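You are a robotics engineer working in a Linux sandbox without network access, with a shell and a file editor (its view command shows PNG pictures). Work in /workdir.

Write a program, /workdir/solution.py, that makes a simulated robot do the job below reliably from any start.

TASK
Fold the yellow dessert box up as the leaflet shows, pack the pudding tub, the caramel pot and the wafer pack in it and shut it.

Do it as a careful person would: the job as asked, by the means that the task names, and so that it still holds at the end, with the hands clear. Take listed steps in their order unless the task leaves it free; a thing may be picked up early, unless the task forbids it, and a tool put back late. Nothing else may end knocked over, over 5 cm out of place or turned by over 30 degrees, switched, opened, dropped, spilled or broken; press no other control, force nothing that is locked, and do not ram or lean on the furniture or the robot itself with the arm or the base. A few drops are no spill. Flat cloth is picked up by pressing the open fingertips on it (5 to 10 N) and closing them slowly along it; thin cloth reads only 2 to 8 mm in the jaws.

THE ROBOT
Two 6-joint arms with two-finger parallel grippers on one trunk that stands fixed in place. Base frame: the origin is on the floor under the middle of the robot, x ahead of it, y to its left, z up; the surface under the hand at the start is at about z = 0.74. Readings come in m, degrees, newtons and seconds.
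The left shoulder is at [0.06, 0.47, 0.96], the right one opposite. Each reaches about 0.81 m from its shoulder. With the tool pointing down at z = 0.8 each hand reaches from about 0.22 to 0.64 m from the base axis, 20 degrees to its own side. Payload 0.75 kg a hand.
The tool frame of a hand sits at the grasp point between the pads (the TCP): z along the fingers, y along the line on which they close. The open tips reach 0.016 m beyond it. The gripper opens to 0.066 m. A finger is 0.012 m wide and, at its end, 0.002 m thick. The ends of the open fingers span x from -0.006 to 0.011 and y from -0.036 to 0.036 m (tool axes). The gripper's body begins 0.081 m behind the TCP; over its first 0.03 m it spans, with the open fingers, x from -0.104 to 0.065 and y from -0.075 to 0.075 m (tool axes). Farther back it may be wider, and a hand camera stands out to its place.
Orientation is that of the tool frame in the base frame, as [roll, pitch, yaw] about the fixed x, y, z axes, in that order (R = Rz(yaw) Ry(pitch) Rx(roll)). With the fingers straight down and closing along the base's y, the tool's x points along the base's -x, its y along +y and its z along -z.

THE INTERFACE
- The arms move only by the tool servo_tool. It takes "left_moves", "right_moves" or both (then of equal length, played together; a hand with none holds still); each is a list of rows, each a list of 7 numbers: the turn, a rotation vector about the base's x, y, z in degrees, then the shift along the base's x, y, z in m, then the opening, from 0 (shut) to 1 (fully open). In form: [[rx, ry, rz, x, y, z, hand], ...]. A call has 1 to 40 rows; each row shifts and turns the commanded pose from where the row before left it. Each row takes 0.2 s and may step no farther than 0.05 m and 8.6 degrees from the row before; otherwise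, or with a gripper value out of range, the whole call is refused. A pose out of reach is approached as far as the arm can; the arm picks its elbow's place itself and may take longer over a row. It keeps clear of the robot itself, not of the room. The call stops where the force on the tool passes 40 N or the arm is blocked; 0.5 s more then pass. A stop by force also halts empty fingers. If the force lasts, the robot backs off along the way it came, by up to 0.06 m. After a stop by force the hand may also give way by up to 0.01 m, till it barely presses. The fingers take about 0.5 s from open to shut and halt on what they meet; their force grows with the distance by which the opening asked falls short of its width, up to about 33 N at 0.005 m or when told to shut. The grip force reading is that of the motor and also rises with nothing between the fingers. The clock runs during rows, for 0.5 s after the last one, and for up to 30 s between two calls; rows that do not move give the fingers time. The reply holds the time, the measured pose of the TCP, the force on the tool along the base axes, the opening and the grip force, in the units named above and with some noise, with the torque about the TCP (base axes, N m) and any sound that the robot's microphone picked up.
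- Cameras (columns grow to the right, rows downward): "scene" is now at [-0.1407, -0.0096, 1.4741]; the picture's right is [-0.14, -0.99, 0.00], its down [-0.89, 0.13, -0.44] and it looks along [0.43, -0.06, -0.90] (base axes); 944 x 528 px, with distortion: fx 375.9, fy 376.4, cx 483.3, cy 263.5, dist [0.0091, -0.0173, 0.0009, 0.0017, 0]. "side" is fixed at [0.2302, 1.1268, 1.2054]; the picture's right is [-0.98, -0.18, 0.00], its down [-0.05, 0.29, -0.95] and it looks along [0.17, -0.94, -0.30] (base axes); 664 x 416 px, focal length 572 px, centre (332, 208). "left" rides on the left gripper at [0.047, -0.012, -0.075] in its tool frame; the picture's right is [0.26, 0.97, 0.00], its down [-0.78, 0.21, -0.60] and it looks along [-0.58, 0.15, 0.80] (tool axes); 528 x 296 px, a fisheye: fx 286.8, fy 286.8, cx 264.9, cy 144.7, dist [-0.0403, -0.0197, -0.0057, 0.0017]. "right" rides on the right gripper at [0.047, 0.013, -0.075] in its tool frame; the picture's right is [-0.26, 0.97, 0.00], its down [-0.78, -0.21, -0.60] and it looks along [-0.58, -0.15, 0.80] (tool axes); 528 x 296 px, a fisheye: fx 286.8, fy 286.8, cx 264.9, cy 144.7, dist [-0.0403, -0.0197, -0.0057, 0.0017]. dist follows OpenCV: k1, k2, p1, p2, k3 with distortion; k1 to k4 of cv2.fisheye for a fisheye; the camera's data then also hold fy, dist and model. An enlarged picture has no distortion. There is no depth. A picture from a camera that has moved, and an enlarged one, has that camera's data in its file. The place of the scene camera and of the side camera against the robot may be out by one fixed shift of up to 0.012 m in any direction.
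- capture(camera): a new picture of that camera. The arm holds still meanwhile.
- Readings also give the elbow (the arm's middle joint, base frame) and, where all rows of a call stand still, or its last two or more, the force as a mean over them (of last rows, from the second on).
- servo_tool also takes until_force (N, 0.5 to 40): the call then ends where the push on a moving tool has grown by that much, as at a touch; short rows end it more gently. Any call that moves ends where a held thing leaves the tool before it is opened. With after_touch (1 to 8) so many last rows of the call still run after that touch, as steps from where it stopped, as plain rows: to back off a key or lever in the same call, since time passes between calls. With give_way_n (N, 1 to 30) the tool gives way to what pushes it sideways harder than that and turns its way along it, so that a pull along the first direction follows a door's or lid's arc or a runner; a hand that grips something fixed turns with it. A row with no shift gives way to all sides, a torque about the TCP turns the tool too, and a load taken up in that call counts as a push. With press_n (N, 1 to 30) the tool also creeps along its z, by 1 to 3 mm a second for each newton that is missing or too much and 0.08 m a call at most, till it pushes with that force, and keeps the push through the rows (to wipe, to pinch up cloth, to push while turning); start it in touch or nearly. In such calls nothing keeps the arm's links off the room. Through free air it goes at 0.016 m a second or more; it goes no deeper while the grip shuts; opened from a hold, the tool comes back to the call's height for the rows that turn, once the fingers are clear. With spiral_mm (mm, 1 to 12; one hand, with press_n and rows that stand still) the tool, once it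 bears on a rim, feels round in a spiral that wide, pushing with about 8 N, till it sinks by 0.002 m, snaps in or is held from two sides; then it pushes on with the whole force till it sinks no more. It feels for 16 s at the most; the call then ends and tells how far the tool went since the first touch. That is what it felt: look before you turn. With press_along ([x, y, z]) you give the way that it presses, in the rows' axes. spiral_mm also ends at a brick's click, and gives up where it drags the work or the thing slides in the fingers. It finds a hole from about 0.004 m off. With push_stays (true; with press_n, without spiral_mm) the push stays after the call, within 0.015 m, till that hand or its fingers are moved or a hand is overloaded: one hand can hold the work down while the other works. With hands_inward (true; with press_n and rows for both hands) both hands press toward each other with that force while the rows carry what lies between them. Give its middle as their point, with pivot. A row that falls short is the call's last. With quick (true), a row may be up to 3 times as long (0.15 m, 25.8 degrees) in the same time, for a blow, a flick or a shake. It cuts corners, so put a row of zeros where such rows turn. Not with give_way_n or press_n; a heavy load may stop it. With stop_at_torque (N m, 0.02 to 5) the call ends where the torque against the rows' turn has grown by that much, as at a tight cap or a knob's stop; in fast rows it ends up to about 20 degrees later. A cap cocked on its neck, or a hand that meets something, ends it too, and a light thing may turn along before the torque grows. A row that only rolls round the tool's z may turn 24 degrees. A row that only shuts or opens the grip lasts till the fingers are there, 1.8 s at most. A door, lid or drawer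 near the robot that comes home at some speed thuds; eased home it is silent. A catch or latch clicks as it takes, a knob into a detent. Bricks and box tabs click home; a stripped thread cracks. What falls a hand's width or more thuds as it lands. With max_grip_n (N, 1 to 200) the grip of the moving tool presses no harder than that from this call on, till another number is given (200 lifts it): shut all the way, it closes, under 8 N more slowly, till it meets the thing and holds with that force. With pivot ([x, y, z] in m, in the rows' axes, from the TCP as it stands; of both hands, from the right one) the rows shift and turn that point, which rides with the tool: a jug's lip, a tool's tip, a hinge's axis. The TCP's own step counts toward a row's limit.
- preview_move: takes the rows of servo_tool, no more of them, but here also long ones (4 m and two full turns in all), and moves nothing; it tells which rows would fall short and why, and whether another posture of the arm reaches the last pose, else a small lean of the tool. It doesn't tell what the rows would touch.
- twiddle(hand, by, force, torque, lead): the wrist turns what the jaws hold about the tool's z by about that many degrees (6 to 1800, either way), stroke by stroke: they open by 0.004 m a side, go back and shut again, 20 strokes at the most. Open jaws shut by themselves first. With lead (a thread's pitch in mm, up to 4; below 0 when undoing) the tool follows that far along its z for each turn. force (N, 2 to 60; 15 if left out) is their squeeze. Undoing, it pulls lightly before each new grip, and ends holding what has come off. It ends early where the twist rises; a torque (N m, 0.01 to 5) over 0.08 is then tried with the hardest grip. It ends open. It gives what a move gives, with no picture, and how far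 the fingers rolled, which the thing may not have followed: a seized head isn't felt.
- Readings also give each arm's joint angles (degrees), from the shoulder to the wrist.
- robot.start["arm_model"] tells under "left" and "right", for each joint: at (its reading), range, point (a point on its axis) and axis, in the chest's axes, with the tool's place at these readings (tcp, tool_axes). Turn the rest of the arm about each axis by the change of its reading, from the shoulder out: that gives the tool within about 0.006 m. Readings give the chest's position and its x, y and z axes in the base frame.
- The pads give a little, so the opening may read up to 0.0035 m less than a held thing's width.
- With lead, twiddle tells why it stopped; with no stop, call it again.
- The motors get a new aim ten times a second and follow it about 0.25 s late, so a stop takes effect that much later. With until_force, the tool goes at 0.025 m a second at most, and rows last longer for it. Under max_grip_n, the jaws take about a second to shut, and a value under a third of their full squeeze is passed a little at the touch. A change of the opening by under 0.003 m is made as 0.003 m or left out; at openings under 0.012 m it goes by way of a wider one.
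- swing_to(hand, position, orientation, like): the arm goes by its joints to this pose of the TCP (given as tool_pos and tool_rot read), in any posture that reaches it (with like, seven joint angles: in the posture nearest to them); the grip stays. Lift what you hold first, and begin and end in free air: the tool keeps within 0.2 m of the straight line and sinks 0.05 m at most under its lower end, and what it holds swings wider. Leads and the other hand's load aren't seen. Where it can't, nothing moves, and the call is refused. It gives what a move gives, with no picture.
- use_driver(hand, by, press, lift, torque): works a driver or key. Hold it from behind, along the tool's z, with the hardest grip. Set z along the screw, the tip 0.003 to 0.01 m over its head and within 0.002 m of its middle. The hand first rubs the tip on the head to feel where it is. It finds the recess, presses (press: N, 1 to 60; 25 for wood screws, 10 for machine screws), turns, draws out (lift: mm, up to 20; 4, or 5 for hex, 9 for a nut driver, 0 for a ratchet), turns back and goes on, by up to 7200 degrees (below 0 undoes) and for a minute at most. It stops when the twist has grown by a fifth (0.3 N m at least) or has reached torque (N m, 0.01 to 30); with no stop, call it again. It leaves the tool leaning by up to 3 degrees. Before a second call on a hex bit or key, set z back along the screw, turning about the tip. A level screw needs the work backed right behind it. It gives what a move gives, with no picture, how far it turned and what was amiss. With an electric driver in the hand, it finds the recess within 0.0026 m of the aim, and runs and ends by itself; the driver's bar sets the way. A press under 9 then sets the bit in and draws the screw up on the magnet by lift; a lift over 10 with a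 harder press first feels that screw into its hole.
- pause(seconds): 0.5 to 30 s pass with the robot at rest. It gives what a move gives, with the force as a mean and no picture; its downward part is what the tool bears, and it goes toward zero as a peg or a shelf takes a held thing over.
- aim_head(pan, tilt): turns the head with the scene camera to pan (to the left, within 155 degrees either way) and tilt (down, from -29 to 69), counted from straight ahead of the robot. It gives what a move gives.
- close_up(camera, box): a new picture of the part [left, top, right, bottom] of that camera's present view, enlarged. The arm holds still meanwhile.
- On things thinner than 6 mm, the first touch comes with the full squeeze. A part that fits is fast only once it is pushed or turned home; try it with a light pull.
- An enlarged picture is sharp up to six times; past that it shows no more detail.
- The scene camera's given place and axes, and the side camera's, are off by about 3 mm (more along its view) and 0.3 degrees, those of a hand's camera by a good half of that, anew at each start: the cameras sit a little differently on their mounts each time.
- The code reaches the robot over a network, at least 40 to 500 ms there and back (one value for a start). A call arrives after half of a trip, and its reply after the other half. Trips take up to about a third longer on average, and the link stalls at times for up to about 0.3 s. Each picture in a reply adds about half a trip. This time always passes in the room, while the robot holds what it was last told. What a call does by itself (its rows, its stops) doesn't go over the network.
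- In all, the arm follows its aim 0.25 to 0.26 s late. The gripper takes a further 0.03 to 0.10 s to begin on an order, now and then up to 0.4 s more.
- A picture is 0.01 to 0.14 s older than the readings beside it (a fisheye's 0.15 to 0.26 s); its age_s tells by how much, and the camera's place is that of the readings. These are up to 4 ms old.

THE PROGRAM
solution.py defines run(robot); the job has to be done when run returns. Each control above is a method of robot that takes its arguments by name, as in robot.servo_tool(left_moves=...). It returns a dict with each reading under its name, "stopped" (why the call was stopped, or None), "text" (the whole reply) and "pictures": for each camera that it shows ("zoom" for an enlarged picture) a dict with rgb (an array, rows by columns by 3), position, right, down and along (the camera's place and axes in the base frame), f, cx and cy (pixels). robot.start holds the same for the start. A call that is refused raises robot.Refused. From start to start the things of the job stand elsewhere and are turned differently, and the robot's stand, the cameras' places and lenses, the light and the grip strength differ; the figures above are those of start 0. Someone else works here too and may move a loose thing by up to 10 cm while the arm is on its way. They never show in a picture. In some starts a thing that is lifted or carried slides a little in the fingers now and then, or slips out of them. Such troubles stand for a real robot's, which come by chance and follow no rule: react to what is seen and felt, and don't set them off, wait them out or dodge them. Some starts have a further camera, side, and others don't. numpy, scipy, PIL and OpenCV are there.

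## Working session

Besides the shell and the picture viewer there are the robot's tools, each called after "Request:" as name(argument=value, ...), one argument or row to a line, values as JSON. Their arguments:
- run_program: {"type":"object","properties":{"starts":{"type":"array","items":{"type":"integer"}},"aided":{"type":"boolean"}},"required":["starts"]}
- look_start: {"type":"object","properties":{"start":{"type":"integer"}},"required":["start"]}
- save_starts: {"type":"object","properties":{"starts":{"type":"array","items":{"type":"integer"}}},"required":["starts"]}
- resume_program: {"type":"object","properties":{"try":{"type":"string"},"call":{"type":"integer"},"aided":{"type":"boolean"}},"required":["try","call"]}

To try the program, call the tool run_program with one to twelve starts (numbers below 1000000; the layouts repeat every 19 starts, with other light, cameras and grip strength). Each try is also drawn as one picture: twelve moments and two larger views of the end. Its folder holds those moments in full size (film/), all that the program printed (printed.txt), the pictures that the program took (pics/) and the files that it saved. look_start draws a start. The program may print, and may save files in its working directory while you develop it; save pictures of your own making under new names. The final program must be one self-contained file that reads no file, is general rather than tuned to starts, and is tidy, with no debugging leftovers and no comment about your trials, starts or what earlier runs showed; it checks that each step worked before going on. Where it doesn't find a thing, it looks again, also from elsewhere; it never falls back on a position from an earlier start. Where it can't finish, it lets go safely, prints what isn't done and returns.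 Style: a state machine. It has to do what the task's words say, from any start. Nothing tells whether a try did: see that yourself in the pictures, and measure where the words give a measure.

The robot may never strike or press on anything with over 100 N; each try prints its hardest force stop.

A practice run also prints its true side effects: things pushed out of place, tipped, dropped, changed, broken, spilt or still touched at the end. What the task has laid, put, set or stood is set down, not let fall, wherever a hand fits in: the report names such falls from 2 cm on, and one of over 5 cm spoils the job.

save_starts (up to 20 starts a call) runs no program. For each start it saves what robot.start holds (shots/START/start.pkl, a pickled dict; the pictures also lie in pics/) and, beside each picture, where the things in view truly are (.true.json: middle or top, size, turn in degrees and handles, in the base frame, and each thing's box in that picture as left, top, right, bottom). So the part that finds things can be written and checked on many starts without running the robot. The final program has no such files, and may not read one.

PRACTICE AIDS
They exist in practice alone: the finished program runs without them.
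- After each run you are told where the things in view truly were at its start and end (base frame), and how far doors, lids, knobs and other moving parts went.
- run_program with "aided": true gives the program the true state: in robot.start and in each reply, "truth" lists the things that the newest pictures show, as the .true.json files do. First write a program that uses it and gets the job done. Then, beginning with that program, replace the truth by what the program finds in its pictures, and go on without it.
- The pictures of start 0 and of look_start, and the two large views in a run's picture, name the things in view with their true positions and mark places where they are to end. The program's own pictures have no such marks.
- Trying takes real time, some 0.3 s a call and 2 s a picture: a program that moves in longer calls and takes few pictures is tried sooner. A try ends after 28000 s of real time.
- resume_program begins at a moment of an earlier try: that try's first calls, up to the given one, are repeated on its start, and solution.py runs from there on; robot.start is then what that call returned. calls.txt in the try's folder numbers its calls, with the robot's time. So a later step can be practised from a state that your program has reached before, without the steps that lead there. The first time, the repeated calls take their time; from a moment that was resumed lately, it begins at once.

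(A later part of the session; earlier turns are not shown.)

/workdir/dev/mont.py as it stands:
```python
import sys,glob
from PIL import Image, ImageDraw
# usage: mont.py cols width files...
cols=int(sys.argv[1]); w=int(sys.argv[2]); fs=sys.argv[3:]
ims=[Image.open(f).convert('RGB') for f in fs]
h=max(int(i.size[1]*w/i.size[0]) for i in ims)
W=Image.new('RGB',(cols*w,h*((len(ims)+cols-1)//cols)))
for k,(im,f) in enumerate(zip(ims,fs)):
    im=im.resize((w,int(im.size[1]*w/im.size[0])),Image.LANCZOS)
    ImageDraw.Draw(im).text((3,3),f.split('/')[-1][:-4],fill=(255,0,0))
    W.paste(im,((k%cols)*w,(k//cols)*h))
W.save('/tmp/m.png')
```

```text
truly, at the end (base frame, m): yellow dessert box middle [0.427, 0.064, 0.757], turned -152.0 degrees; pudding tub middle [0.387, 0.031, 0.775], turned -147.0 degrees; yellow dessert box inside top [0.428, 0.063, 0.759], turned -152.0 degrees; caramel pot middle [0.439, 0.04, 0.775], turned -65.0 degrees; wafer pack middle [0.477, 0.077, 0.771], turned -63.0 degrees; white prep board middle [0.45, -0.279, 0.748], turned -90.0 degrees; yellow dessert box wall top middle [0.397, 0.12, 0.805], turned to 92.0 degrees (shut 90.0, open 0.0); yellow dessert box left front ear middle [0.452, 0.15, 0.782], turned to 89.6 degrees (shut 90.0, open 0.0); yellow dessert box front wall middle [0.396, 0.123, 0.782], turned to 89.4 degrees (shut 90.0, open 0.0); yellow dessert box inner wall middle [0.399, 0.117, 0.782], turned to 87.1 degrees (shut 90.0, open 0.0); yellow dessert box right front ear middle [0.342, 0.091, 0.782], turned to 89.6 degrees (shut 90.0, open 0.0); yellow dessert box left side middle [0.508, 0.108, 0.782], turned to 89.8 degrees (shut 90.0, open 0.0); yellow dessert box right lid wing middle [0.379, -0.03, 0.851], turned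 to 87.9 degrees (shut 90.0, open 0.0); yellow dessert box lid flap middle [0.447, 0.028, 0.904], turned to 95.2 degrees (shut 90.0, open 0.0)
truly, parts that move: yellow dessert box right side turns from 90 (shut) to 0 (open) degrees: 0 at the start, -0.6 to 147.2 on the way, 90 at the end; yellow dessert box right back ear turns from 90 (shut) to 0 (open) degrees: 0 at the start, -28.2 to 170.2 on the way, 90 at the end; yellow dessert box right front ear turns from 90 (shut) to 0 (open) degrees: -0 at the start, -28.3 to 138 on the way, 89.6 at the end; yellow dessert box back wall turns from 90 (shut) to 0 (open) degrees: -0 at the start, -3.4 to 90.9 on the way, 90.5 at the end; yellow dessert box front wall turns from 90 (shut) to 0 (open) degrees: -0 at the start, -0 to 91 on the way, 89.4 at the end; yellow dessert box wall top turns from 90 (shut) to 0 (open) degrees: -0 at the start, -0 to 96.6 on the way, 92 at the end; yellow dessert box right lid wing turns from 90 (shut) to 0 (open) degrees: 0 at the start, -0.2 to 172 on the way, 87.9 at the end; yellow dessert box inner wall turns from 90 (shut) to 0 (open) degrees: 0 at the start, 0 to 108.5 on the way, 87.1 at the end
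Not done: shut lid and all that follows (4 tries to shut the lid were not enough).

start 149: the program ran to its end; ended at 1117 s after 495 calls; force stops 0; side effects: none; picture: runs/088_start149/film.png
truly, at the start (base frame, m): yellow dessert box middle [0.441, -0.11, 0.757], turned 180.0 degrees; pudding tub middle [0.354, 0.209, 0.772], turned 73.0 degrees; yellow dessert box inside top [0.441, -0.112, 0.759], turned 180.0 degrees; caramel pot middle [0.569, 0.117, 0.772], turned -13.0 degrees; wafer pack middle [0.552, 0.214, 0.772], turned 165.0 degrees; yellow dessert box right side middle [0.325, -0.109, 0.757], turned to 0.0 degrees (shut 90.0, open 0.0); yellow dessert box right front ear middle [0.326, -0.017, 0.757], turned to -0.0 degrees (shut 90.0, open 0.0); yellow dessert box right back ear middle [0.325, -0.2, 0.757], turned to 0.0 degrees (shut 90.0, open 0.0); white prep board middle [0.441, -0.112, 0.748], turned -90.0 degrees; yellow dessert box front wall middle [0.441, -0.019, 0.757], turned to -0.0 degrees (shut 90.0, open 0.0); yellow dessert box back wall middle [0.441, -0.201, 0.757], turned to -0.0 degrees (shut 90.0, open 0.0); yellow dessert box wall top middle [0.441, 0.008, 0.757], turned to -0.0 degrees (shut 90.0, open 0.0); yellow dessert box inner wall middle [0.442, 0.035, 0.757], turned to 0.0 degrees (shut 90.0, open 0.0); yellow dessert box right lid wing middle [0.335, -0.289, 0.757], turned to 0.0 degrees (shut 90.0, open 0.0); yellow dessert box lid middle [0.44, -0.286, 0.757], turned to 0.0 degrees (shut 90.0, open 0.0); yellow dessert box left side middle [0.557, -0.11, 0.757], turned to 0.0 degrees (shut 90.0, open 0.0)
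truly, at the end (base frame, m): yellow dessert box middle [0.397, 0.023, 0.757], turned -179.0 degrees; pudding tub middle [0.345, 0.023, 0.775], turned 74.0 degrees; yellow dessert box inside top [0.397, 0.021, 0.759], turned -179.0 degrees; caramel pot middle [0.396, -0.007, 0.775], turned -14.0 degrees; wafer pack middle [0.444, 0.027, 0.775], turned 93.0 degrees; yellow dessert box wall top middle [0.395, 0.086, 0.806], turned to 89.2 degrees (shut 90.0, open 0.0); yellow dessert box right front ear middle [0.333, 0.085, 0.782], turned to 89.6 degrees (shut 90.0, open 0.0); yellow dessert box front wall middle [0.395, 0.09, 0.782], turned to 89.4 degrees (shut 90.0, open 0.0); white prep board middle [0.441, -0.111, 0.748], turned -90.0 degrees; yellow dessert box inner wall middle [0.395, 0.082, 0.782], turned to 89.9 degrees (shut 90.0, open 0.0); yellow dessert box lid flap middle [0.396, 0.078, 0.783], turned to 85.8 degrees (shut 90.0, open 0.0); yellow dessert box left front ear middle [0.458, 0.087, 0.782], turned to 89.6 degrees (shut 90.0, open 0.0); yellow dessert box right back ear middle [0.333, -0.042, 0.782], turned to 90.0 degrees (shut 90.0, open 0.0); yellow dessert box back wall middle [0.398, -0.045, 0.782], turned to 87.5 degrees (shut 90.0, open 0.0)
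truly, parts that move: yellow dessert box right side turns from 90 (shut) to 0 (open) degrees: 0 at the start, 0 to 146 on the way, 89.7 at the end; yellow dessert box right front ear turns from 90 (shut) to 0 (open) degrees: -0 at the start, -25.9 to 140.6 on the way, 89.6 at the end; yellow dessert box right back ear turns from 90 (shut) to 0 (open) degrees: 0 at the start, -25.9 to 170.4 on the way, 90 at the end; yellow dessert box front wall turns from 90 (shut) to 0 (open) degrees: -0 at the start, -0 to 90.9 on the way, 89.4 at the end; yellow dessert box back wall turns from 90 (shut) to 0 (open) degrees: -0 at the start, -2.8 to 90.7 on the way, 87.5 at the end; yellow dessert box wall top turns from 90 (shut) to 0 (open) degrees: -0 at the start, -0 to 96.6 on the way, 89.2 at the end; yellow dessert box inner wall turns from 90 (shut) to 0 (open) degrees: 0 at the start, 0 to 109.9 on the way, 89.9 at the end; yellow dessert box right lid wing turns from 90 (shut) to 0 (open) degrees: 0 at the start, -0.1 to 172 on the way, 91 at the end
The box is folded, packed and shut.

start 150: the program ran to its end; ended at 1114 s after 485 calls; force stops 0; side effects: none; picture: runs/088_start150/film.png
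truly, at the start (base frame, m): yellow dessert box middle [0.442, -0.246, 0.757], turned 179.0 degrees; pudding tub middle [0.315, -0.075, 0.772], turned 85.0 degrees; yellow dessert box inside top [0.442, -0.248, 0.759], turned 179.0 degrees; caramel pot middle [0.389, 0.128, 0.772], turned 145.0 degrees; wafer pack middle [0.468, 0.138, 0.772], turned -125.0 degrees; yellow dessert box inner wall middle [0.444, -0.101, 0.757], turned to 0.0 degrees (shut 90.0, open 0.0); yellow dessert box right front ear middle [0.328, -0.152, 0.757], turned to -0.0 degrees (shut 90.0, open 0.0); yellow dessert box wall top middle [0.443, -0.128, 0.757], turned to -0.0 degrees (shut 90.0, open 0.0); yellow dessert box back wall middle [0.441, -0.337, 0.757], turned to -0.0 degrees (shut 90.0, open 0.0); yellow dessert box front wall middle [0.443, -0.155, 0.757], turned to -0.0 degrees (shut 90.0, open 0.0); yellow dessert box right back ear middle [0.326, -0.335, 0.757], turned to 0.0 degrees (shut 90.0, open 0.0); yellow dessert box lid middle [0.44, -0.423, 0.757], turned to 0.0 degrees (shut 90.0, open 0.0); white prep board middle [0.442, -0.248, 0.748], turned -91.0 degrees; yellow dessert box right lid wing middle [0.335, -0.424, 0.757], turned to 0.0 degrees (shut 90.0, open 0.0); yellow dessert box right side middle [0.326, -0.245, 0.757], turned to 0.0 degrees (shut 90.0, open 0.0); yellow dessert box left back ear middle [0.556, -0.338, 0.757], turned to 0.0 degrees (shut 90.0, open 0.0)
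truly, at the end (base frame, m): yellow dessert box middle [0.39, 0.002, 0.757], turned -179.0 degrees; pudding tub middle [0.34, 0.004, 0.775], turned 59.0 degrees; yellow dessert box inside top [0.39, 0.001, 0.759], turned -179.0 degrees; caramel pot middle [0.387, -0.023, 0.775], turned 146.0 degrees; wafer pack middle [0.437, 0.015, 0.775], turned -89.0 degrees; white prep board middle [0.442, -0.247, 0.748], turned -91.0 degrees; yellow dessert box wall top middle [0.388, 0.066, 0.806], turned to 79.9 degrees (shut 90.0, open 0.0); yellow dessert box right front ear middle [0.326, 0.064, 0.782], turned to 89.6 degrees (shut 90.0, open 0.0); yellow dessert box right back ear middle [0.327, -0.063, 0.782], turned to 90.0 degrees (shut 90.0, open 0.0); yellow dessert box front wall middle [0.388, 0.069, 0.782], turned to 89.5 degrees (shut 90.0, open 0.0); yellow dessert box back wall middle [0.392, -0.065, 0.782], turned to 87.6 degrees (shut 90.0, open 0.0); yellow dessert box inner wall middle [0.389, 0.062, 0.783], turned to 99.1 degrees (shut 90.0, open 0.0); yellow dessert box lid flap middle [0.389, 0.057, 0.781], turned to 85.1 degrees (shut 90.0, open 0.0); yellow dessert box left front ear middle [0.451, 0.067, 0.782], turned to 89.6 degrees (shut 90.0, open 0.0); yellow dessert box left back ear middle [0.456, -0.059, 0.782], turned to 90.0 degrees (shut 90.0, open 0.0)
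truly, parts that move: yellow dessert box inner wall turns from 90 (shut) to 0 (open) degrees: 0 at the start, 0 to 108.9 on the way, 99.1 at the end; yellow dessert box right front ear turns from 90 (shut) to 0 (open) degrees: -0 at the start, -26.1 to 142 on the way, 89.6 at the end; yellow dessert box wall top turns from 90 (shut) to 0 (open) degrees: -0 at the start, -0 to 96.6 on the way, 79.9 at the end; yellow dessert box back wall turns from 90 (shut) to 0 (open) degrees: -0 at the start, -2.1 to 90.7 on the way, 87.6 at the end; yellow dessert box front wall turns from 90 (shut) to 0 (open) degrees: -0 at the start, -0 to 90.8 on the way, 89.5 at the end; yellow dessert box right back ear turns from 90 (shut) to 0 (open) degrees: 0 at the start, -26.1 to 172 on the way, 90 at the end; yellow dessert box lid turns from 90 (shut) to 0 (open) degrees: 0 at the start, -0.8 to 94.6 on the way, 94.6 at the end; yellow dessert box right lid wing turns from 90 (shut) to 0 (open) degrees: 0 at the start, -0.3 to 172 on the way, 90.9 at the end
The box is folded, packed and shut.

start 151: the program ran to its end; ended at 1514 s after 582 calls; force stops 0; side effects: gb wafers broken; picture: runs/088_start151/film.png
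truly, at the start (base frame, m): yellow dessert box middle [0.493, -0.149, 0.757], turned 179.0 degrees; pudding tub middle [0.417, 0.075, 0.772], turned 164.0 degrees; yellow dessert box inside top [0.493, -0.151, 0.759], turned 179.0 degrees; caramel pot middle [0.411, 0.222, 0.772], turned 12.0 degrees; wafer pack middle [0.488, 0.105, 0.772], turned 97.0 degrees; yellow dessert box right side middle [0.378, -0.147, 0.757], turned to 0.0 degrees (shut 90.0, open 0.0); yellow dessert box right front ear middle [0.379, -0.055, 0.757], turned to -0.0 degrees (shut 90.0, open 0.0); yellow dessert box right back ear middle [0.376, -0.237, 0.757], turned to 0.0 degrees (shut 90.0, open 0.0); yellow dessert box front wall middle [0.495, -0.058, 0.757], turned to -0.0 degrees (shut 90.0, open 0.0); white prep board middle [0.493, -0.151, 0.748], turned -91.0 degrees; yellow dessert box wall top middle [0.495, -0.031, 0.757], turned to -0.0 degrees (shut 90.0, open 0.0); yellow dessert box back wall middle [0.492, -0.24, 0.757], turned to -0.0 degrees (shut 90.0, open 0.0); yellow dessert box inner wall middle [0.495, -0.004, 0.757], turned to 0.0 degrees (shut 90.0, open 0.0); yellow dessert box right lid wing middle [0.386, -0.326, 0.757], turned to 0.0 degrees (shut 90.0, open 0.0); yellow dessert box lid middle [0.491, -0.325, 0.757], turned to 0.0 degrees (shut 90.0, open 0.0); yellow dessert box left side middle [0.609, -0.151, 0.757], turned to 0.0 degrees (shut 90.0, open 0.0)
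truly, at the end (base frame, m): yellow dessert box middle [0.407, 0.105, 0.757], turned -156.0 degrees; pudding tub middle [0.362, 0.074, 0.775], turned -169.0 degrees; yellow dessert box inside top [0.407, 0.103, 0.759], turned -156.0 degrees; caramel pot middle [0.419, 0.079, 0.775], turned 35.0 degrees; wafer pack middle [0.45, 0.126, 0.772], turned 114.0 degrees; yellow dessert box wall top middle [0.381, 0.163, 0.806], turned to 88.8 degrees (shut 90.0, open 0.0); yellow dessert box left front ear middle [0.438, 0.188, 0.782], turned to 89.6 degrees (shut 90.0, open 0.0); yellow dessert box front wall middle [0.38, 0.166, 0.782], turned to 89.4 degrees (shut 90.0, open 0.0); yellow dessert box inner wall middle [0.383, 0.159, 0.782], turned to 90.4 degrees (shut 90.0, open 0.0); yellow dessert box right front ear middle [0.324, 0.138, 0.782], turned to 89.6 degrees (shut 90.0, open 0.0); yellow dessert box left side middle [0.49, 0.141, 0.782], turned to 89.8 degrees (shut 90.0, open 0.0); yellow dessert box lid flap middle [0.422, 0.07, 0.903], turned to 95.2 degrees (shut 90.0, open 0.0); white prep board middle [0.493, -0.15, 0.748], turned -91.0 degrees; yellow dessert box right side middle [0.323, 0.068, 0.782], turned to 89.8 degrees (shut 90.0, open 0.0); yellow dessert box left lid wing middle [0.51, 0.087, 0.85], turned to 87.8 degrees (shut 90.0, open 0.0); yellow dessert box lid middle [0.437, 0.035, 0.854], turned to 57.2 degrees (shut 90.0, open 0.0)
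truly, parts that move: yellow dessert box right side turns from 90 (shut) to 0 (open) degrees: 0 at the start, -0.3 to 145.7 on the way, 89.8 at the end; yellow dessert box right front ear turns from 90 (shut) to 0 (open) degrees: -0 at the start, -24.8 to 137.6 on the way, 89.6 at the end; yellow dessert box right back ear turns from 90 (shut) to 0 (open) degrees: 0 at the start, -24.7 to 171.2 on the way, 89.1 at the end; yellow dessert box front wall turns from 90 (shut) to 0 (open) degrees: -0 at the start, -0 to 91.2 on the way, 89.4 at the end; yellow dessert box wall top turns from 90 (shut) to 0 (open) degrees: -0 at the start, -0 to 96.6 on the way, 88.8 at the end; yellow dessert box back wall turns from 90 (shut) to 0 (open) degrees: -0 at the start, -3.4 to 90.7 on the way, 82.4 at the end; yellow dessert box inner wall turns from 90 (shut) to 0 (open) degrees: 0 at the start, 0 to 110.6 on the way, 90.4 at the end; yellow dessert box right lid wing turns from 90 (shut) to 0 (open) degrees: 0 at the start, 0 to 172 on the way, 90.5 at the end
shut_lid: the fingers did not get astride of the lid
Not done: shut lid and all that follows (4 tries to shut the lid were not enough).
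```

```bash
cd /workdir; ls runs/088_start143 runs/088_start143/film; ls runs/088_start143/pics | tail -32; tail -5 runs/088_start143/calls.txt | cut -c1-300
```

```text
runs/088_start143:
calls.txt
film
film.png
pics
printed.txt
solution.py

runs/088_start143/film:
00_0s.png
01_41s.png
02_103s.png
03_146s.png
04_230s.png
05_303s.png
06_468s.png
07_649s.png
08_798s.png
09_934s.png
10_1154s.png
11_1351s.png
466_left.json
466_left.png
487_zoom.json
487_zoom.png
488_zoom.json
488_zoom.png
501_zoom.json
501_zoom.png
539_zoom.json
539_zoom.png
540_zoom.json
540_zoom.png
552_zoom.json
552_zoom.png
587_zoom.json
587_zoom.png
588_zoom.json
588_zoom.png
600_zoom.json
600_zoom.png
601_zoom.json
601_zoom.png
602_zoom.json
602_zoom.png
605_zoom.json
605_zoom.png
614_zoom.json
614_zoom.png
615_zoom.json
615_zoom.png
618_zoom.json
618_zoom.png
556 1340.0 s close_up
557 1342.7 s close_up
558 1346.6 s servo_tool
559 1350.5 s servo_tool
560 1350.7 s close_up
```

View /workdir/runs/088_start143/film.png

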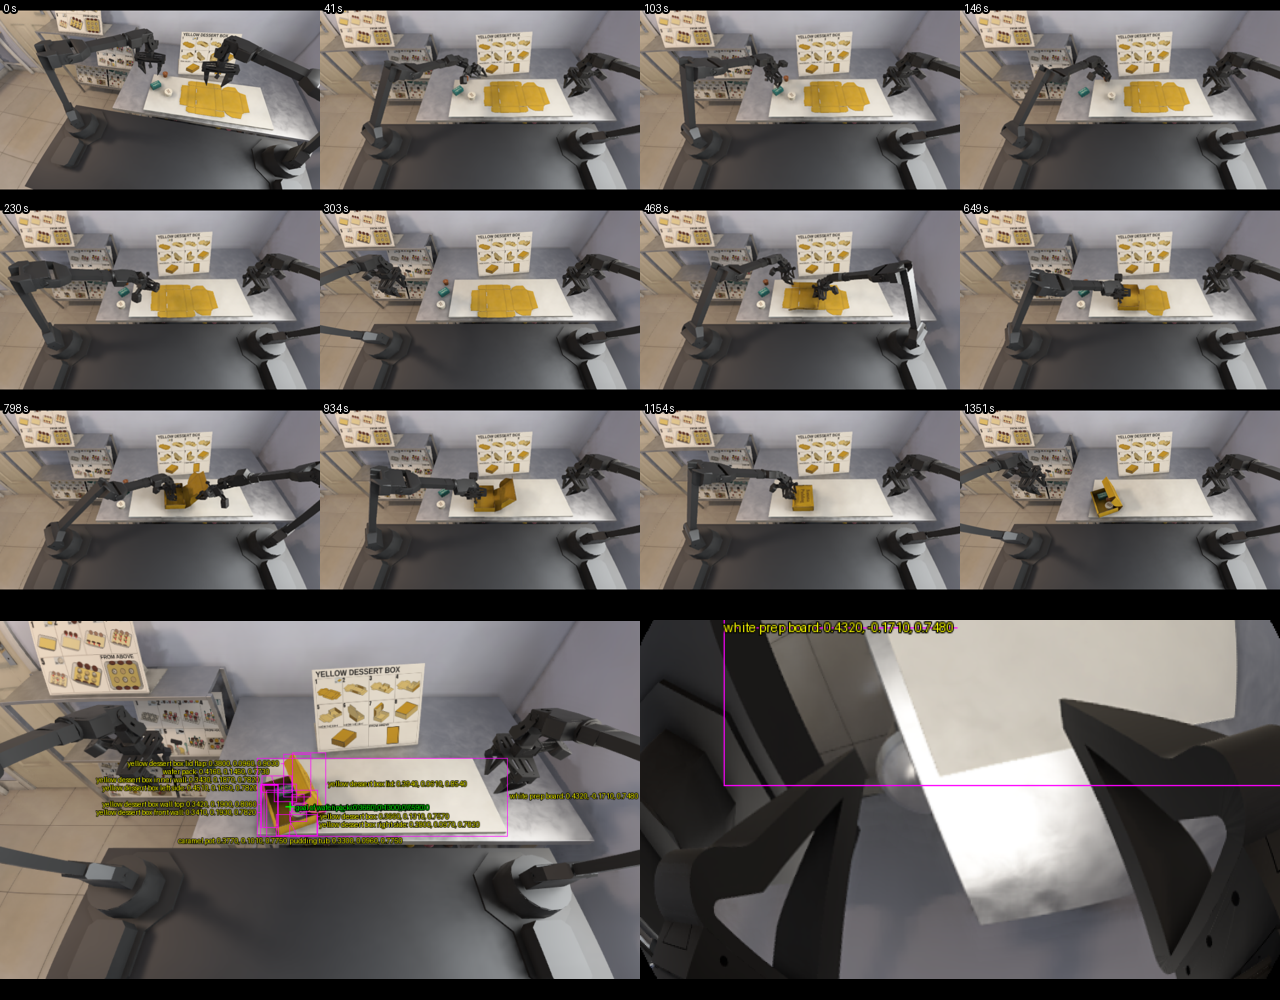

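```bash
cd /workdir/dev; ls ../runs/088_start146/pics/*.png | tail -22 | xargs -n1 basename | tr '\n' ' '; echo; ls ../runs/088_start151/pics/*.png | tail -22 | xargs -n1 basename | tr '\n' ' '; echo; P=../runs/088_start143/pics; python mont.py 3 520 $P/487_zoom.png $P/488_zoom.png $P/501_zoom.png $P/539_zoom.png $P/540_zoom.png $P/552_zoom.png
```

```text
424_zoom.png 426_left.png 446_zoom.png 447_zoom.png 449_left.png 465_zoom.png 466_zoom.png 468_left.png 487_zoom.png 488_zoom.png 499_zoom.png 533_zoom.png 534_zoom.png 546_zoom.png 580_zoom.png 581_zoom.png 593_zoom.png 631_zoom.png 632_zoom.png 643_zoom.png 680_zoom.png 681_zoom.png 
413_zoom.png 414_zoom.png 417_left.png 437_zoom.png 438_zoom.png 441_left.png 458_zoom.png 459_zoom.png 461_left.png 478_zoom.png 479_zoom.png 492_zoom.png 529_zoom.png 530_zoom.png 542_zoom.png 579_zoom.png 580_zoom.png 592_zoom.png 595_zoom.png 606_zoom.png 643_zoom.png 644_zoom.png 
```

View /tmp/m.png

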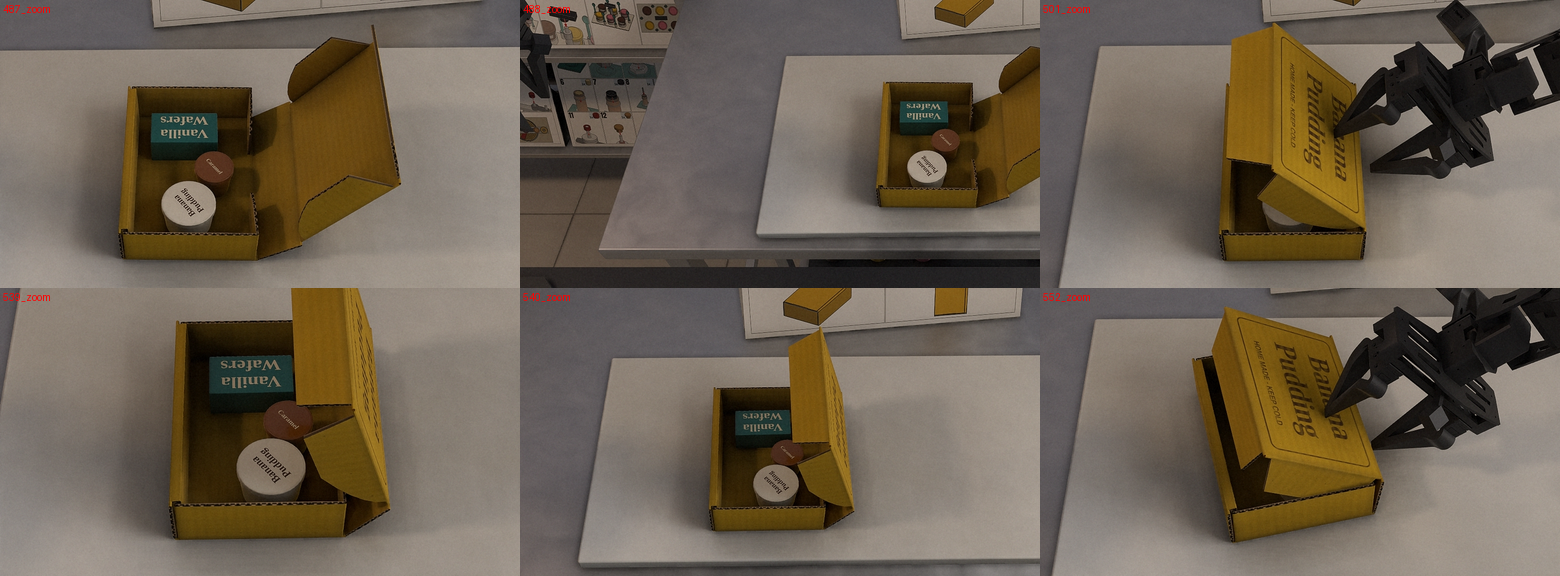

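```bash
cd /workdir/dev; P=../runs/088_start146/pics; Q=../runs/088_start151/pics; python mont.py 3 520 $P/487_zoom.png $P/499_zoom.png $P/533_zoom.png $Q/478_zoom.png $Q/492_zoom.png $Q/529_zoom.png; grep -n "^def raise_lid" -A95 act.py
```

```text
338:def raise_lid(rig):
339-    """Push the lid up and half over, and end astride of its crease."""
340-    box, arm = rig.box, rig.right
341-
342-    def finger(back, lid, v, w, lean, push=0, shift=(0, 0, 0), **more):
343-        shape = box.bent({'back': back, 'lid': lid})
344-        R, force = leaning(box.along(0, 1), box.along(0, -1), lean), push * shape.along(0, 0, 1, 'lid')
345-        return at(shape.on('lid', 0, v, w) + box.along(*shift) / 1000, R, tip(1), gap=FULL_GAP, force=force, **more)
346-
347-    back, lid = box.bends['back'], box.bends['lid']
348-    more = np.clip(lid - 18, 0, 30)
349-    rig.go(arm, finger(back, lid, -238, 0, 35, shift=(0, -55, 70)), height=0.18)
350-    way = [finger(back, lid, -238, 0, 35, shift=(0, -35, 10)), finger(back, lid, -238, 0, 35, shift=(0, -16, -12))]
351-    for t in np.linspace(0, 1, 9):
352-        shape = back + t * (90 - back), lid + t * (28 + more - lid)
353-        way.append(finger(*shape, -224 + 30 * t * t, -3 - 8 * max(np.cos(np.radians(sum(shape))), 0), 35 - 0.7 * more * t, t))
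354-    rig.move(arm, *way, step=0.012)
355-    rig.move(arm, finger(90, 28 + more, -165, -3, 34 - 0.5 * more, 1), finger(90, 28 + more, -146, -3, 36, 1), step=0.008, wait=2)
356-    behind = straddle(box, 36 + 0.7 * more, 1, -0.6)
357-    rig.move(arm, dict(behind, p=behind['p'] + box.along(0, -0.008, -0.004)), straddle(box, 48 + more / 3, 1.3, -1.4), step=0.005, wait=2)
358-    box.bends.update(back=90, lid=45 + more / 2)
359-
360-
361-def tuck_flap(rig):
362-    """Bend the flap under with both left fingertips, lower it behind the front wall and press the lid on."""
363-    box, arm, holder = rig.box, rig.left, rig.right
364-    start, flap = box.bends['lid'], box.bends['flap']
365-
366-    def fingers(lid, flap, w=-1.5, push=0, **more):
367-        shape = box.bent({'lid': lid, 'flap': flap})
368-        place = shape.on('flap', 0, -264, w)
369-        force = push * unit(shape.on('lid', 0, -114.7) - place) - 0.15 * push * Z
370-        return at(place, leaning(box.along(-1, 0), box.along(0, 1), 32), tip() - 0.005 * X, gap=0.05, force=force, **more)
371-
372-    rig.go(arm, fingers(start, flap, -25))
373-    rig.settle(arm, within=0.0015)
374-    rig.move(arm, fingers(start, flap, step=0.008), wait=1)
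375-    for lid, flap, push in (52, flap + 8, 1.5), (56, flap + 22, 2.5), (59, 98, 3), (63, 113, 3.3), (70, 113, 3.3), (75.5, 111, 3.2):
376-        lid = max(lid, min(start, 60))
377-        rig.together({arm: [fingers(lid, flap, push=push, rows=4)], holder: [straddle(box, lid - 3, 0.95 * push, rows=4)]}, wait=1)
378-        rig.settle(arm, holder, within=0.002, tries=2)
379-    rig.move(holder, straddle(box, 76, 4, -4, rows=3))
380-    arm.trim, holder.trim = np.zeros(6), np.zeros(6)
381-    away = dict(p=arm.p + box.along(0, 0.025, 0.004), force=0 * Z, rows=5)
382-    rig.together({arm: [away], holder: [straddle(box, 78, 0.5, -5, rows=5)]}, wait=1)
383-    rig.move(holder, straddle(box, 88, 0, -7, rows=5), wait=2)
384-    rig.move(arm, dict(p=arm.p + 0.03 * Z))
385-    box.bends.update(lid=90, flap=90)
386-
387-
388-def press_lid(rig, force):
389-    """Press the front of the lid home while the right hand leaves, and let go slowly, or it may spring up again."""
390-    arm = rig.left
391-    hold(rig, arm, 0, 42, 25, towards=(0, 1), force=force, gap=0.05, height=49)
392-    let_go(rig, rig.right)
393-    park(rig, rig.right)
394-    rig.move(arm, dict(force=0 * Z, rows=6), dict(rows=4), dict(p=arm.p + 0.012 * Z, rows=18))
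395-    rig.box.bends.update(back=88, lid=93, flap=86)
```

View /tmp/m.png

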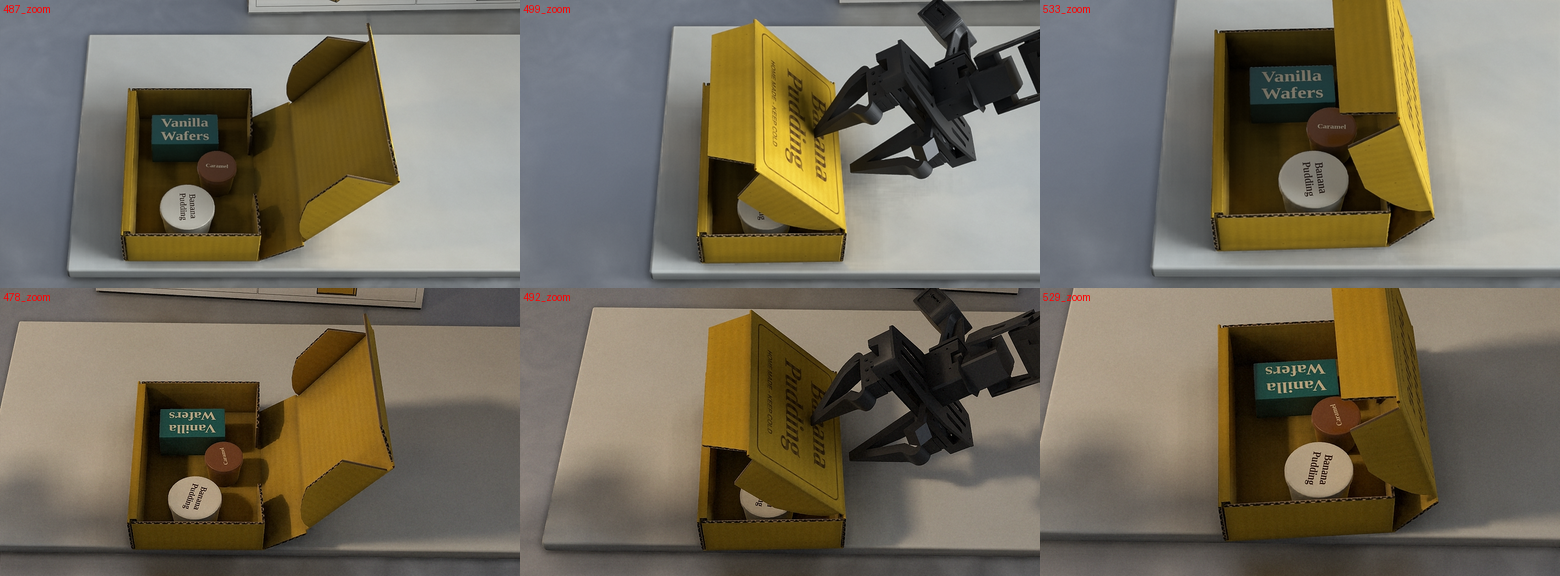

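```bash
cd /workdir/dev; sed -n 1,110p model.py
```

```text
# ---- Box ----

NEAR, FAR = -1, 1  # the signs of u on the two sides of the box


def level_grid(x, y, z):
    return np.stack(np.broadcast_arrays(x[:, None], y[None], z), -1)


def mirrored(half):
    return half + [(-u, v) for u, v in reversed(half)]


def blank():
    """The panels of the flat blank in mm: parent, a point of the crease, the way out from it, outline."""
    panels = {
        'base': (None, None, None, mirrored([(91.5, -66.6), (91.5, 66.6)])),
        'front': ('base', (0, 66.6), (0, 1), mirrored([(94, 66.6), (94, 114.7)])),
        'rim': ('front', (0, 114.7), (0, 1), mirrored([(89, 114.7), (89, 121.4)])),
        'inner': ('rim', (0, 121.4), (0, 1), mirrored([(89, 121.4), (86, 168), (70, 168), (67, 171), (35, 171), (32, 168)])),
        'back': ('base', (0, -66.6), (0, -1), mirrored([(94, -114.7), (94, -66.6)])),
        'lid': ('back', (0, -114.7), (0, -1), mirrored([(87.3, -238), (87.3, -114.7)])),
        'flap': ('lid', (0, -238), (0, -1), mirrored([(70, -277.4), (82, -238)]))}
    for s in NEAR, FAR:
        for name, parent, crease, out, outline in (
                ('side', 'base', (91.5, 0), (1, 0), [(91.5, -63.3), (139.7, -63.3), (139.7, 63.3), (91.5, 63.3)]),
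                ('front ear', ('side', s), (116, 63.3), (0, 1),
                 [(95.3, 63.3), (137.7, 63.3), (137.7, 104), (128, 123.5), (95.3, 123.5)]),
                ('back ear', ('side', s), (116, -63.3), (0, -1),
                 [(95.3, -118), (128, -118), (137.7, -98.5), (137.7, -63.3), (95.3, -63.3)]),
                ('wing', 'lid', (87.1, -176), (1, 0),
                 [(87.1, -231.8), (126.6, -215.5), (126.6, -163.5), (119.2, -149), (111.2, -137), (100.2, -126.2),
                  (93.5, -122.3), (87.1, -121.5)])):
            panels[name, s] = (parent, (s * crease[0], crease[1]), (s * out[0], out[1]), [(s * u, v) for u, v in outline[::s]])
    return panels


PANELS = blank()
NAMES = list(PANELS)
OUTLINES = [np.array([(u, v, 0) for u, v in PANELS[name][3]]) / 1000 for name in NAMES]
HINGES = {name: (np.array([*crease, 0]) / 1000, np.radians(np.cross([*out, 0], Z)))
          for name, (parent, crease, out, _) in PANELS.items() if parent}


def panel_chart():
    """For each square mm round the blank the number of the panel that lies there, or -1."""
    chart = np.full((640, 320), -1, np.int32)
    for k, name in enumerate(NAMES):
        cv2.fillPoly(chart, [np.int32((np.array(PANELS[name][3]) + (160, 320)) * 16)], k, shift=4)
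    return chart


CHART = panel_chart()


def panel_at(uv):
    """The number of the panel at a place on the flat blank, given in m, or -1."""
    return CHART[np.clip(uv[..., 1] * 1000 + 320.5, 0, 639).astype(int), np.clip(uv[..., 0] * 1000 + 160.5, 0, 319).astype(int)]


def edge_points(step=5):
    """Points along the cut edges: the panel's number, the place on the blank, the way out, and whether no card lies beyond."""
    found = []
    for k, name in enumerate(NAMES):
        corners = np.array(PANELS[name][3], float)
        for a, b in zip(corners, np.roll(corners, -1, 0)):
            length = np.linalg.norm(b - a)
            out = np.cross([*(b - a) / length, 0], Z)
            out *= np.sign(out[:2] @ (a - corners.mean(0)))
            n = int(length / step) * (length > 8)
            found += [(k, np.r_[a + (b - a) * (2 + (length - 4) * (i + 0.5) / n) / length, 0] / 1000, out) for i in range(n)]
    panel, place, out = map(np.array, zip(*found))
    beyond = panel_at(place + 0.002 * out)
    parent = np.array([NAMES.index(PANELS[name][0] or name) for name in NAMES])
    cut = (beyond < 0) | ((parent[beyond] != panel) & (parent[panel] != beyond))
    return panel[cut], place[cut], out[cut], ((beyond < 0) & (panel_at(place + 0.006 * out) < 0))[cut]


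EDGE_PANEL, EDGE_PLACE, EDGE_OUT, EDGE_OPEN = edge_points()


class Box:
    """Where the blank lies and how far its creases are bent, in degrees."""

    def __init__(self, x, y, yaw, bends=None):
        self.x, self.y, self.yaw = x, y, yaw
        self.bends = {**dict.fromkeys(HINGES, 0), **(bends or {})}

    def bent(self, bends):
        return Box(self.x, self.y, self.yaw, {**self.bends, **bends})

    def places(self, panels=NAMES):
        """The turns and shifts that take panels from the flat blank to where they are."""
        found = {'base': (turn(Z, self.yaw), np.array([self.x, self.y, BOARD_TOP + 0.0015]))}

        def place(panel):
            if panel not in found:
                (R, t), (crease, axis) = place(PANELS[panel][0]), HINGES[panel]
                turned = R @ exp_rot(axis * self.bends[panel])
                found[panel] = turned, t + (R - turned) @ crease
            return found[panel]

        return [place(panel) for panel in panels]

    def place(self, panel):
        return self.places([panel])[0]

    def corners(self):
```

```bash
cd /workdir/dev; sed -n 1,139p dbg.py | cut -c1-260
```

```text
import pickle, os, time, sys
np.set_printoptions(precision=1, suppress=True, linewidth=200)
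DRY=bool(os.environ.get('DRYRUN')); WATCH=(); STOP=None; RESUME=None; CAM='scene'; AID=False; FRESH=True; MAXTRY=99; CHUNK=99; CALLS=(); SIDE=None; CROP={'roll_front_wall':(-100,100,15,130),'raise_back_wall':(-130,130,-285,-40)}
SH={'right side':'Sn','left side':'Sf','right front ear':'FEn','left front ear':'FEf','right back ear':'BEn','left back ear':'BEf','front wall':'F','wall top':'T','inner wall':'I','back wall':'B','lid':'L','lid flap':'Fl','right lid wing':'Wn','left lid wing':
PN={'Sn':('side',-1),'Sf':('side',1),'FEn':('front ear',-1),'FEf':('front ear',1),'BEn':('back ear',-1),'BEf':('back ear',1),'F':'front','T':'rim','I':'inner','B':'back','L':'lid','Fl':'flap','Wn':('wing',-1),'Wf':('wing',1)}
NP={v:k for k,v in PN.items()}
def truth(r): return {t['name'].replace('yellow dessert box ',''):t for t in r.get('truth',[])}
def LOG(*a):
    with open('log.txt','a') as f: print(*a,file=f)
def packview(v): return dict(v.__dict__,rgb=cv2.imencode('.png',np.uint8(v.rgb))[1])
def _grid(x,y,z,h=0.006):
    g=np.stack(np.meshgrid(*[np.linspace(a,b,int((b-a)/h)+2) for a,b in(x,y,z)],indexing='ij'),-1); m=np.ones(g.shape[:3],bool); m[1:-1,1:-1,1:-1]=0; return g[m]
BODY=np.vstack([_grid(*b) for b in(((-.03,.035),(-.075,.075),(-.102,-.081)),((-.03,.03),(-.03,.03),(-.24,-.1)),((-.104,-.03),(-.024,.024),(-.15,-.095)),((.035,.065),(-.03,.03),(-.1,-.066)))])
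def fingers(gap,d0=0):
    P=[]
    for d in np.arange(d0,0.097,0.005):
        w=0.0055+min(d*.34,.0215)-.007*(d>.072); t=0.002+min(d*.37,.019)
        for x in np.linspace(-w,w,5):
            for y in(0,t/2,t): P+=[(0.0025+x,s*(gap/2+y),0.016-d) for s in(1,-1)]
    return np.array(P)
def cloud(arm,q,gap,d0=0):
    p,R,pts,_=arm.chain.links(q); fa=[]
    for a,b in((pts[2],pts[4]),):
        d=unit(b-a); e=unit(np.cross(d,Z)); f=np.cross(d,e)
        fa+=[a+(b-a)*t+0.032*(np.cos(k)*e+np.sin(k)*f) for t in np.linspace(0,1.08,30) for k in np.arange(12)*np.pi/6]
    return np.vstack([BODY@R.T+p,fa]),fingers(gap,d0)@R.T+p
_PC={}; SIGNS=np.array(list(itertools.product((-1,1),repeat=6))); PHMAX=float(os.environ.get("PH",30))
def boxcloud(box):
    out=[];nm=[]
    for k,(_,_,_,poly) in PANELS.items():
        if k not in _PC:
            poly=np.array(poly,np.float32); g=_grid(*zip(poly.min(0),poly.max(0)),(0,0.1),4); g=g[g[:,2]==0]; _PC[k]=np.array([p for p in g if cv2.pointPolygonTest(poly,(float(p[0]),float(p[1])),True)>=-.5])/1000
        R,t=box.place(k); out.append(_PC[k]@R.T+t); nm+=[k]*len(_PC[k])
    return np.vstack(out),nm

_aims=Arm.aims
def _aims2(a,states): a.path=states; return _aims(a,states)
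Arm.aims=_aims2; Arm.path=None
class Dev(Job):
    side_ok=True
    def __init__(s,robot):
        s.robot=robot; RESUME or super().__init__(robot); s.n=0; s.T={}; s.seen={}; s.worst={}; s.last=None; s.inwatch=False; s.t0=time.time(); s.T.update(truth(robot.start)); s.bias=np.zeros(2)
        if RESUME:
            ds=[]
            for run,n in RESUME:
                with open(f'/workdir/runs/{run}/snap.pkl','rb') as f:
                    while (d:=pickle.load(f))['n']!=n: pass
                ds.append(d)
            if DRY: d=next(d for d,(run,n) in zip(ds,RESUME) if run.endswith('start'+sys.argv[1]))
            else: d=min(ds,key=lambda d:np.abs(np.subtract(d['reading']['left_joint angles']+d['reading']['right_joint angles']+[d['reading']['time']],robot.start['left_joint angles']+robot.start['right_joint angles']+[robot.start['time']])).sum())
            d['tries']=collections.Counter() if FRESH else d['tries']
            def obj(c,d): o=c.__new__(c); o.__dict__.update(d); return o
            s.__dict__.update(d); s.box=Box(**d['box']); s.calibration=obj(Calibration,d['calibration']); s.scene=obj(View,d['scene'])
            s.board=Place(*d['board']); s.goods={k:Place(*v) for k,v in d['goods'].items()}
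            for h in('left','right'): a=obj(Arm,d[h]); a.chain=obj(Chain,a.chain); a.nominal=obj(Chain,a.nominal); setattr(s,h,a)
            s.pics={k:dict(v,rgb=np.zeros((296,528,3))) for k,v in d['pics'].items()}; robot.start['pictures']=dict(robot.start.get('pictures') or {},**s.pics); s.t0=time.time()
        else: s.pics={k:dict(v,rgb=None) for k,v in robot.start['pictures'].items() if k!='scene'}
    def snap(s):
        if not s.board: return
        d={k:v for k,v in s.__dict__.items() if k not in('robot','last')}; d['reading']={k:v for k,v in s.reading.items() if k!='pictures'}
        d.update(box=s.box.__dict__,calibration=s.calibration.__dict__,scene=dict(s.scene.__dict__,rgb=None),board=tuple(s.board),goods={k:tuple(v) for k,v in s.goods.items()})
        for a in s.left,s.right: d[a.name]=dict(a.__dict__,path=None,chain=a.chain.__dict__,nominal=a.nominal.__dict__)
        with open('snap.pkl','ab') as f: pickle.dump(d,f)
    def call(s,tool,**k):
        s.n+=1; r=super().call(tool,**k)
        if r.get('pictures') and 'truth' in r: s.seen=truth(r); s.T.update(s.seen)
        if s.state in CALLS and tool=='servo_tool':
            for a in s.left,s.right:
                if a.name+'_moves' in k:
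                    q=s.joints(a)-a.offset; qt=a.nominal.solve(*a.told,q)[0]
                    LOG(f'     c{s.n}',a.name[0],len(k[a.name+'_moves']),np.degrees(q).round().astype(int),'told-q',np.degrees(qt-q),'F',np.round(r[a.name+'_contact_force']).astype(int),[l[:200] for l in r['text'].split('\n') if not re.match(r'(left_|right_|ti
        for h in re.findall(r'heard: (.*)',r['text']): LOG('   ~',s.n,h[:100])
        if r['stopped'] or 'out of reach' in r['text']:
            LOG('   !',s.n,(r['stopped'] or [l for l in r['text'].split('\n') if 'out of reach' in l][0][:300]).split(';')[0].split('(the read')[0].replace('the force on the tool passed its limit at','').replace('stopped in ',''),*[s.err(a) for a in(s.left,s.r
            if 'left the' not in str(r['stopped']):
                for l in r['text'].split('\n'):
                    if re.search('back|touch|block',l): LOG('    ',l[:330])
        return r
    def truebox(s):
        b=s.seen.get('yellow dessert box')
        return b and Box(*b['centre'][:2],b['yaw']%360-180,{k:np.nan for k in HINGES}|{PN[SH[k]]:t['now'] for k,t in s.seen.items() if k in SH and 'now' in t})
    def withdraw(s):
        super().withdraw(); s.snap()
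    def step(s):
        if s.state==STOP: s.state='done'; return
        st=s.state; super().step()
        if DRY:
            w=[f'{a}:{k}={v[0]*1000:.0f}{v[1]}' for (a,k),v in s.worst.items() if v[0]<(0.008 if k in('hand','deck','reach') else 0.004)]
            if w: print('HIT',st,' '.join(w))
            s.worst={}
    def attempt(s,what,limit=4):
        k=super().attempt(what,min(limit,MAXTRY+2*what.startswith(('slide','fold wing','clear')))); k and LOG('>',what,k); return k
    def close_up(s,*a,**k): s.last=super().close_up(*a,**k); return s.last
    def look_at_box(s):
        if DRY: return
        guess=s.box; n=s.n; t=time.process_time()
        try: super().look_at_box()
        finally:
            b=s.box; tb=s.truebox(); f=lambda k:f'{NP[k]}={b.bends[k]:.0f}'+(f'/{tb.bends[k]:.0f}' if tb and abs(tb.bends[k]-b.bends[k])>3 else '')
            LOG(f'[{n}] {s.state} {b.x:.3f} {b.y:.3f} {b.yaw:.1f}',f'd{np.array([b.x-tb.x,b.y-tb.y])*1000-s.bias}' if tb and np.abs(np.array([b.x-tb.x,b.y-tb.y])*1000-s.bias).max()>2 else '',*map(f,s.loose),*[f'({NP[k]}{v:.0f})' for k,v in tb.bends.items() if 
            with open('looks.pkl','ab') as f: pickle.dump(('box',n,s.state,packview(s.last),guess.__dict__,list(s.loose),tb and tb.__dict__,s.bias,s.seen),f)
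    def tell(s,k,p):
        t=s.seen.get(k); return f'{k[:3]}({p.foot[0]:.3f},{p.foot[1]:.3f}{",L" if p.lying else ""}) s{p.score:.2f}'+(f' d{(p.foot[:2]-t["centre"][:2])*1000-s.bias}' if t else '')
    def look_at_goods(s):
        if DRY:
            if not s.goods: s.goods={k:Place(np.r_[t['centre'][:2],t['foot_top_z'][0]],90 if t['tilt']>45 else t['yaw'],t['tilt']>45,1) for k,t in s.T.items() if k in GOODS}
            return
        old={k:p.foot for k,p in s.goods.items()}; super().look_at_goods()
        new=[s.tell(k,p) for k,p in s.goods.items() if k not in old or np.linalg.norm(p.foot-old[k])>0.002 or s.state=='pack']+[k+' MISSING' for k in GOODS if k not in s.goods]
        if new:
            LOG('    ',*new)
            with open('looks.pkl','ab') as f: pickle.dump(('goods',s.n,s.state,packview(s.last),s.box.__dict__,tuple(s.board),s.table_end,s.bias,s.seen),f)
    def find_again(s,view,name,*a):
        if DRY: return s.goods[name]
        p=super().find_again(view,name,*a)
        if view.fisheye:
            LOG('     hand:',p and f'{s.tell(name,p)} moved{(p.foot-s.goods[name].foot)[:2]*1000}')
            with open('looks.pkl','ab') as f: pickle.dump(('hand',s.n,name,packview(view),tuple(s.goods[name]),s.bias,s.seen),f)
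        return p
    def search_blank(s):
        if not DRY: return super().search_blank()
        b=s.T['yellow dessert box']; s.box=Box(*b['centre'][:2],b['yaw']%360-180); s.scene=View(s.robot.start['pictures']['scene'])
    def calibrate(s):
        if DRY: return
        super().calibrate(); b=s.T.get('yellow dessert box'); c=s.calibration
        if b: s.bias=(np.array([s.box.x,s.box.y])-b['centre'][:2])*1000
        LOG('   cal bias',s.bias)
    def look_at_board(s):
        if DRY: t=s.T['white prep board']; s.board=Place(np.r_[t['centre'][:2],TABLE_TOP],t['yaw']+90,False,1); s.table_end=0.57; return
        super().look_at_board(); t=s.seen.get('white prep board'); LOG(f'   board {s.board.foot[:2]*1000} {s.board.yaw:.1f} s{s.board.score:.2f} end {s.table_end:.3f}',(s.board.foot[:2]-t['centre'][:2])*1000-s.bias if t else '')
    def err(s,a):
        p,R=s.pose(a); r=s.reading
        return f"{a.name[0]}@{s.box.measure(a.p+a.R@tip()).round().astype(int)} e{np.round((p-a.p)*1000).astype(int)} F{np.round(r[a.name+'_contact_force']).astype(int)} g{1000*s.gap(a):.1f}"
    def play(s,aims,wait=0,**o):
        n=max(map(len,aims.values()))
        if s.state in WATCH and not o.get('quick') and n>CHUNK and not DRY:
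            for i in range(0,n,CHUNK):
```

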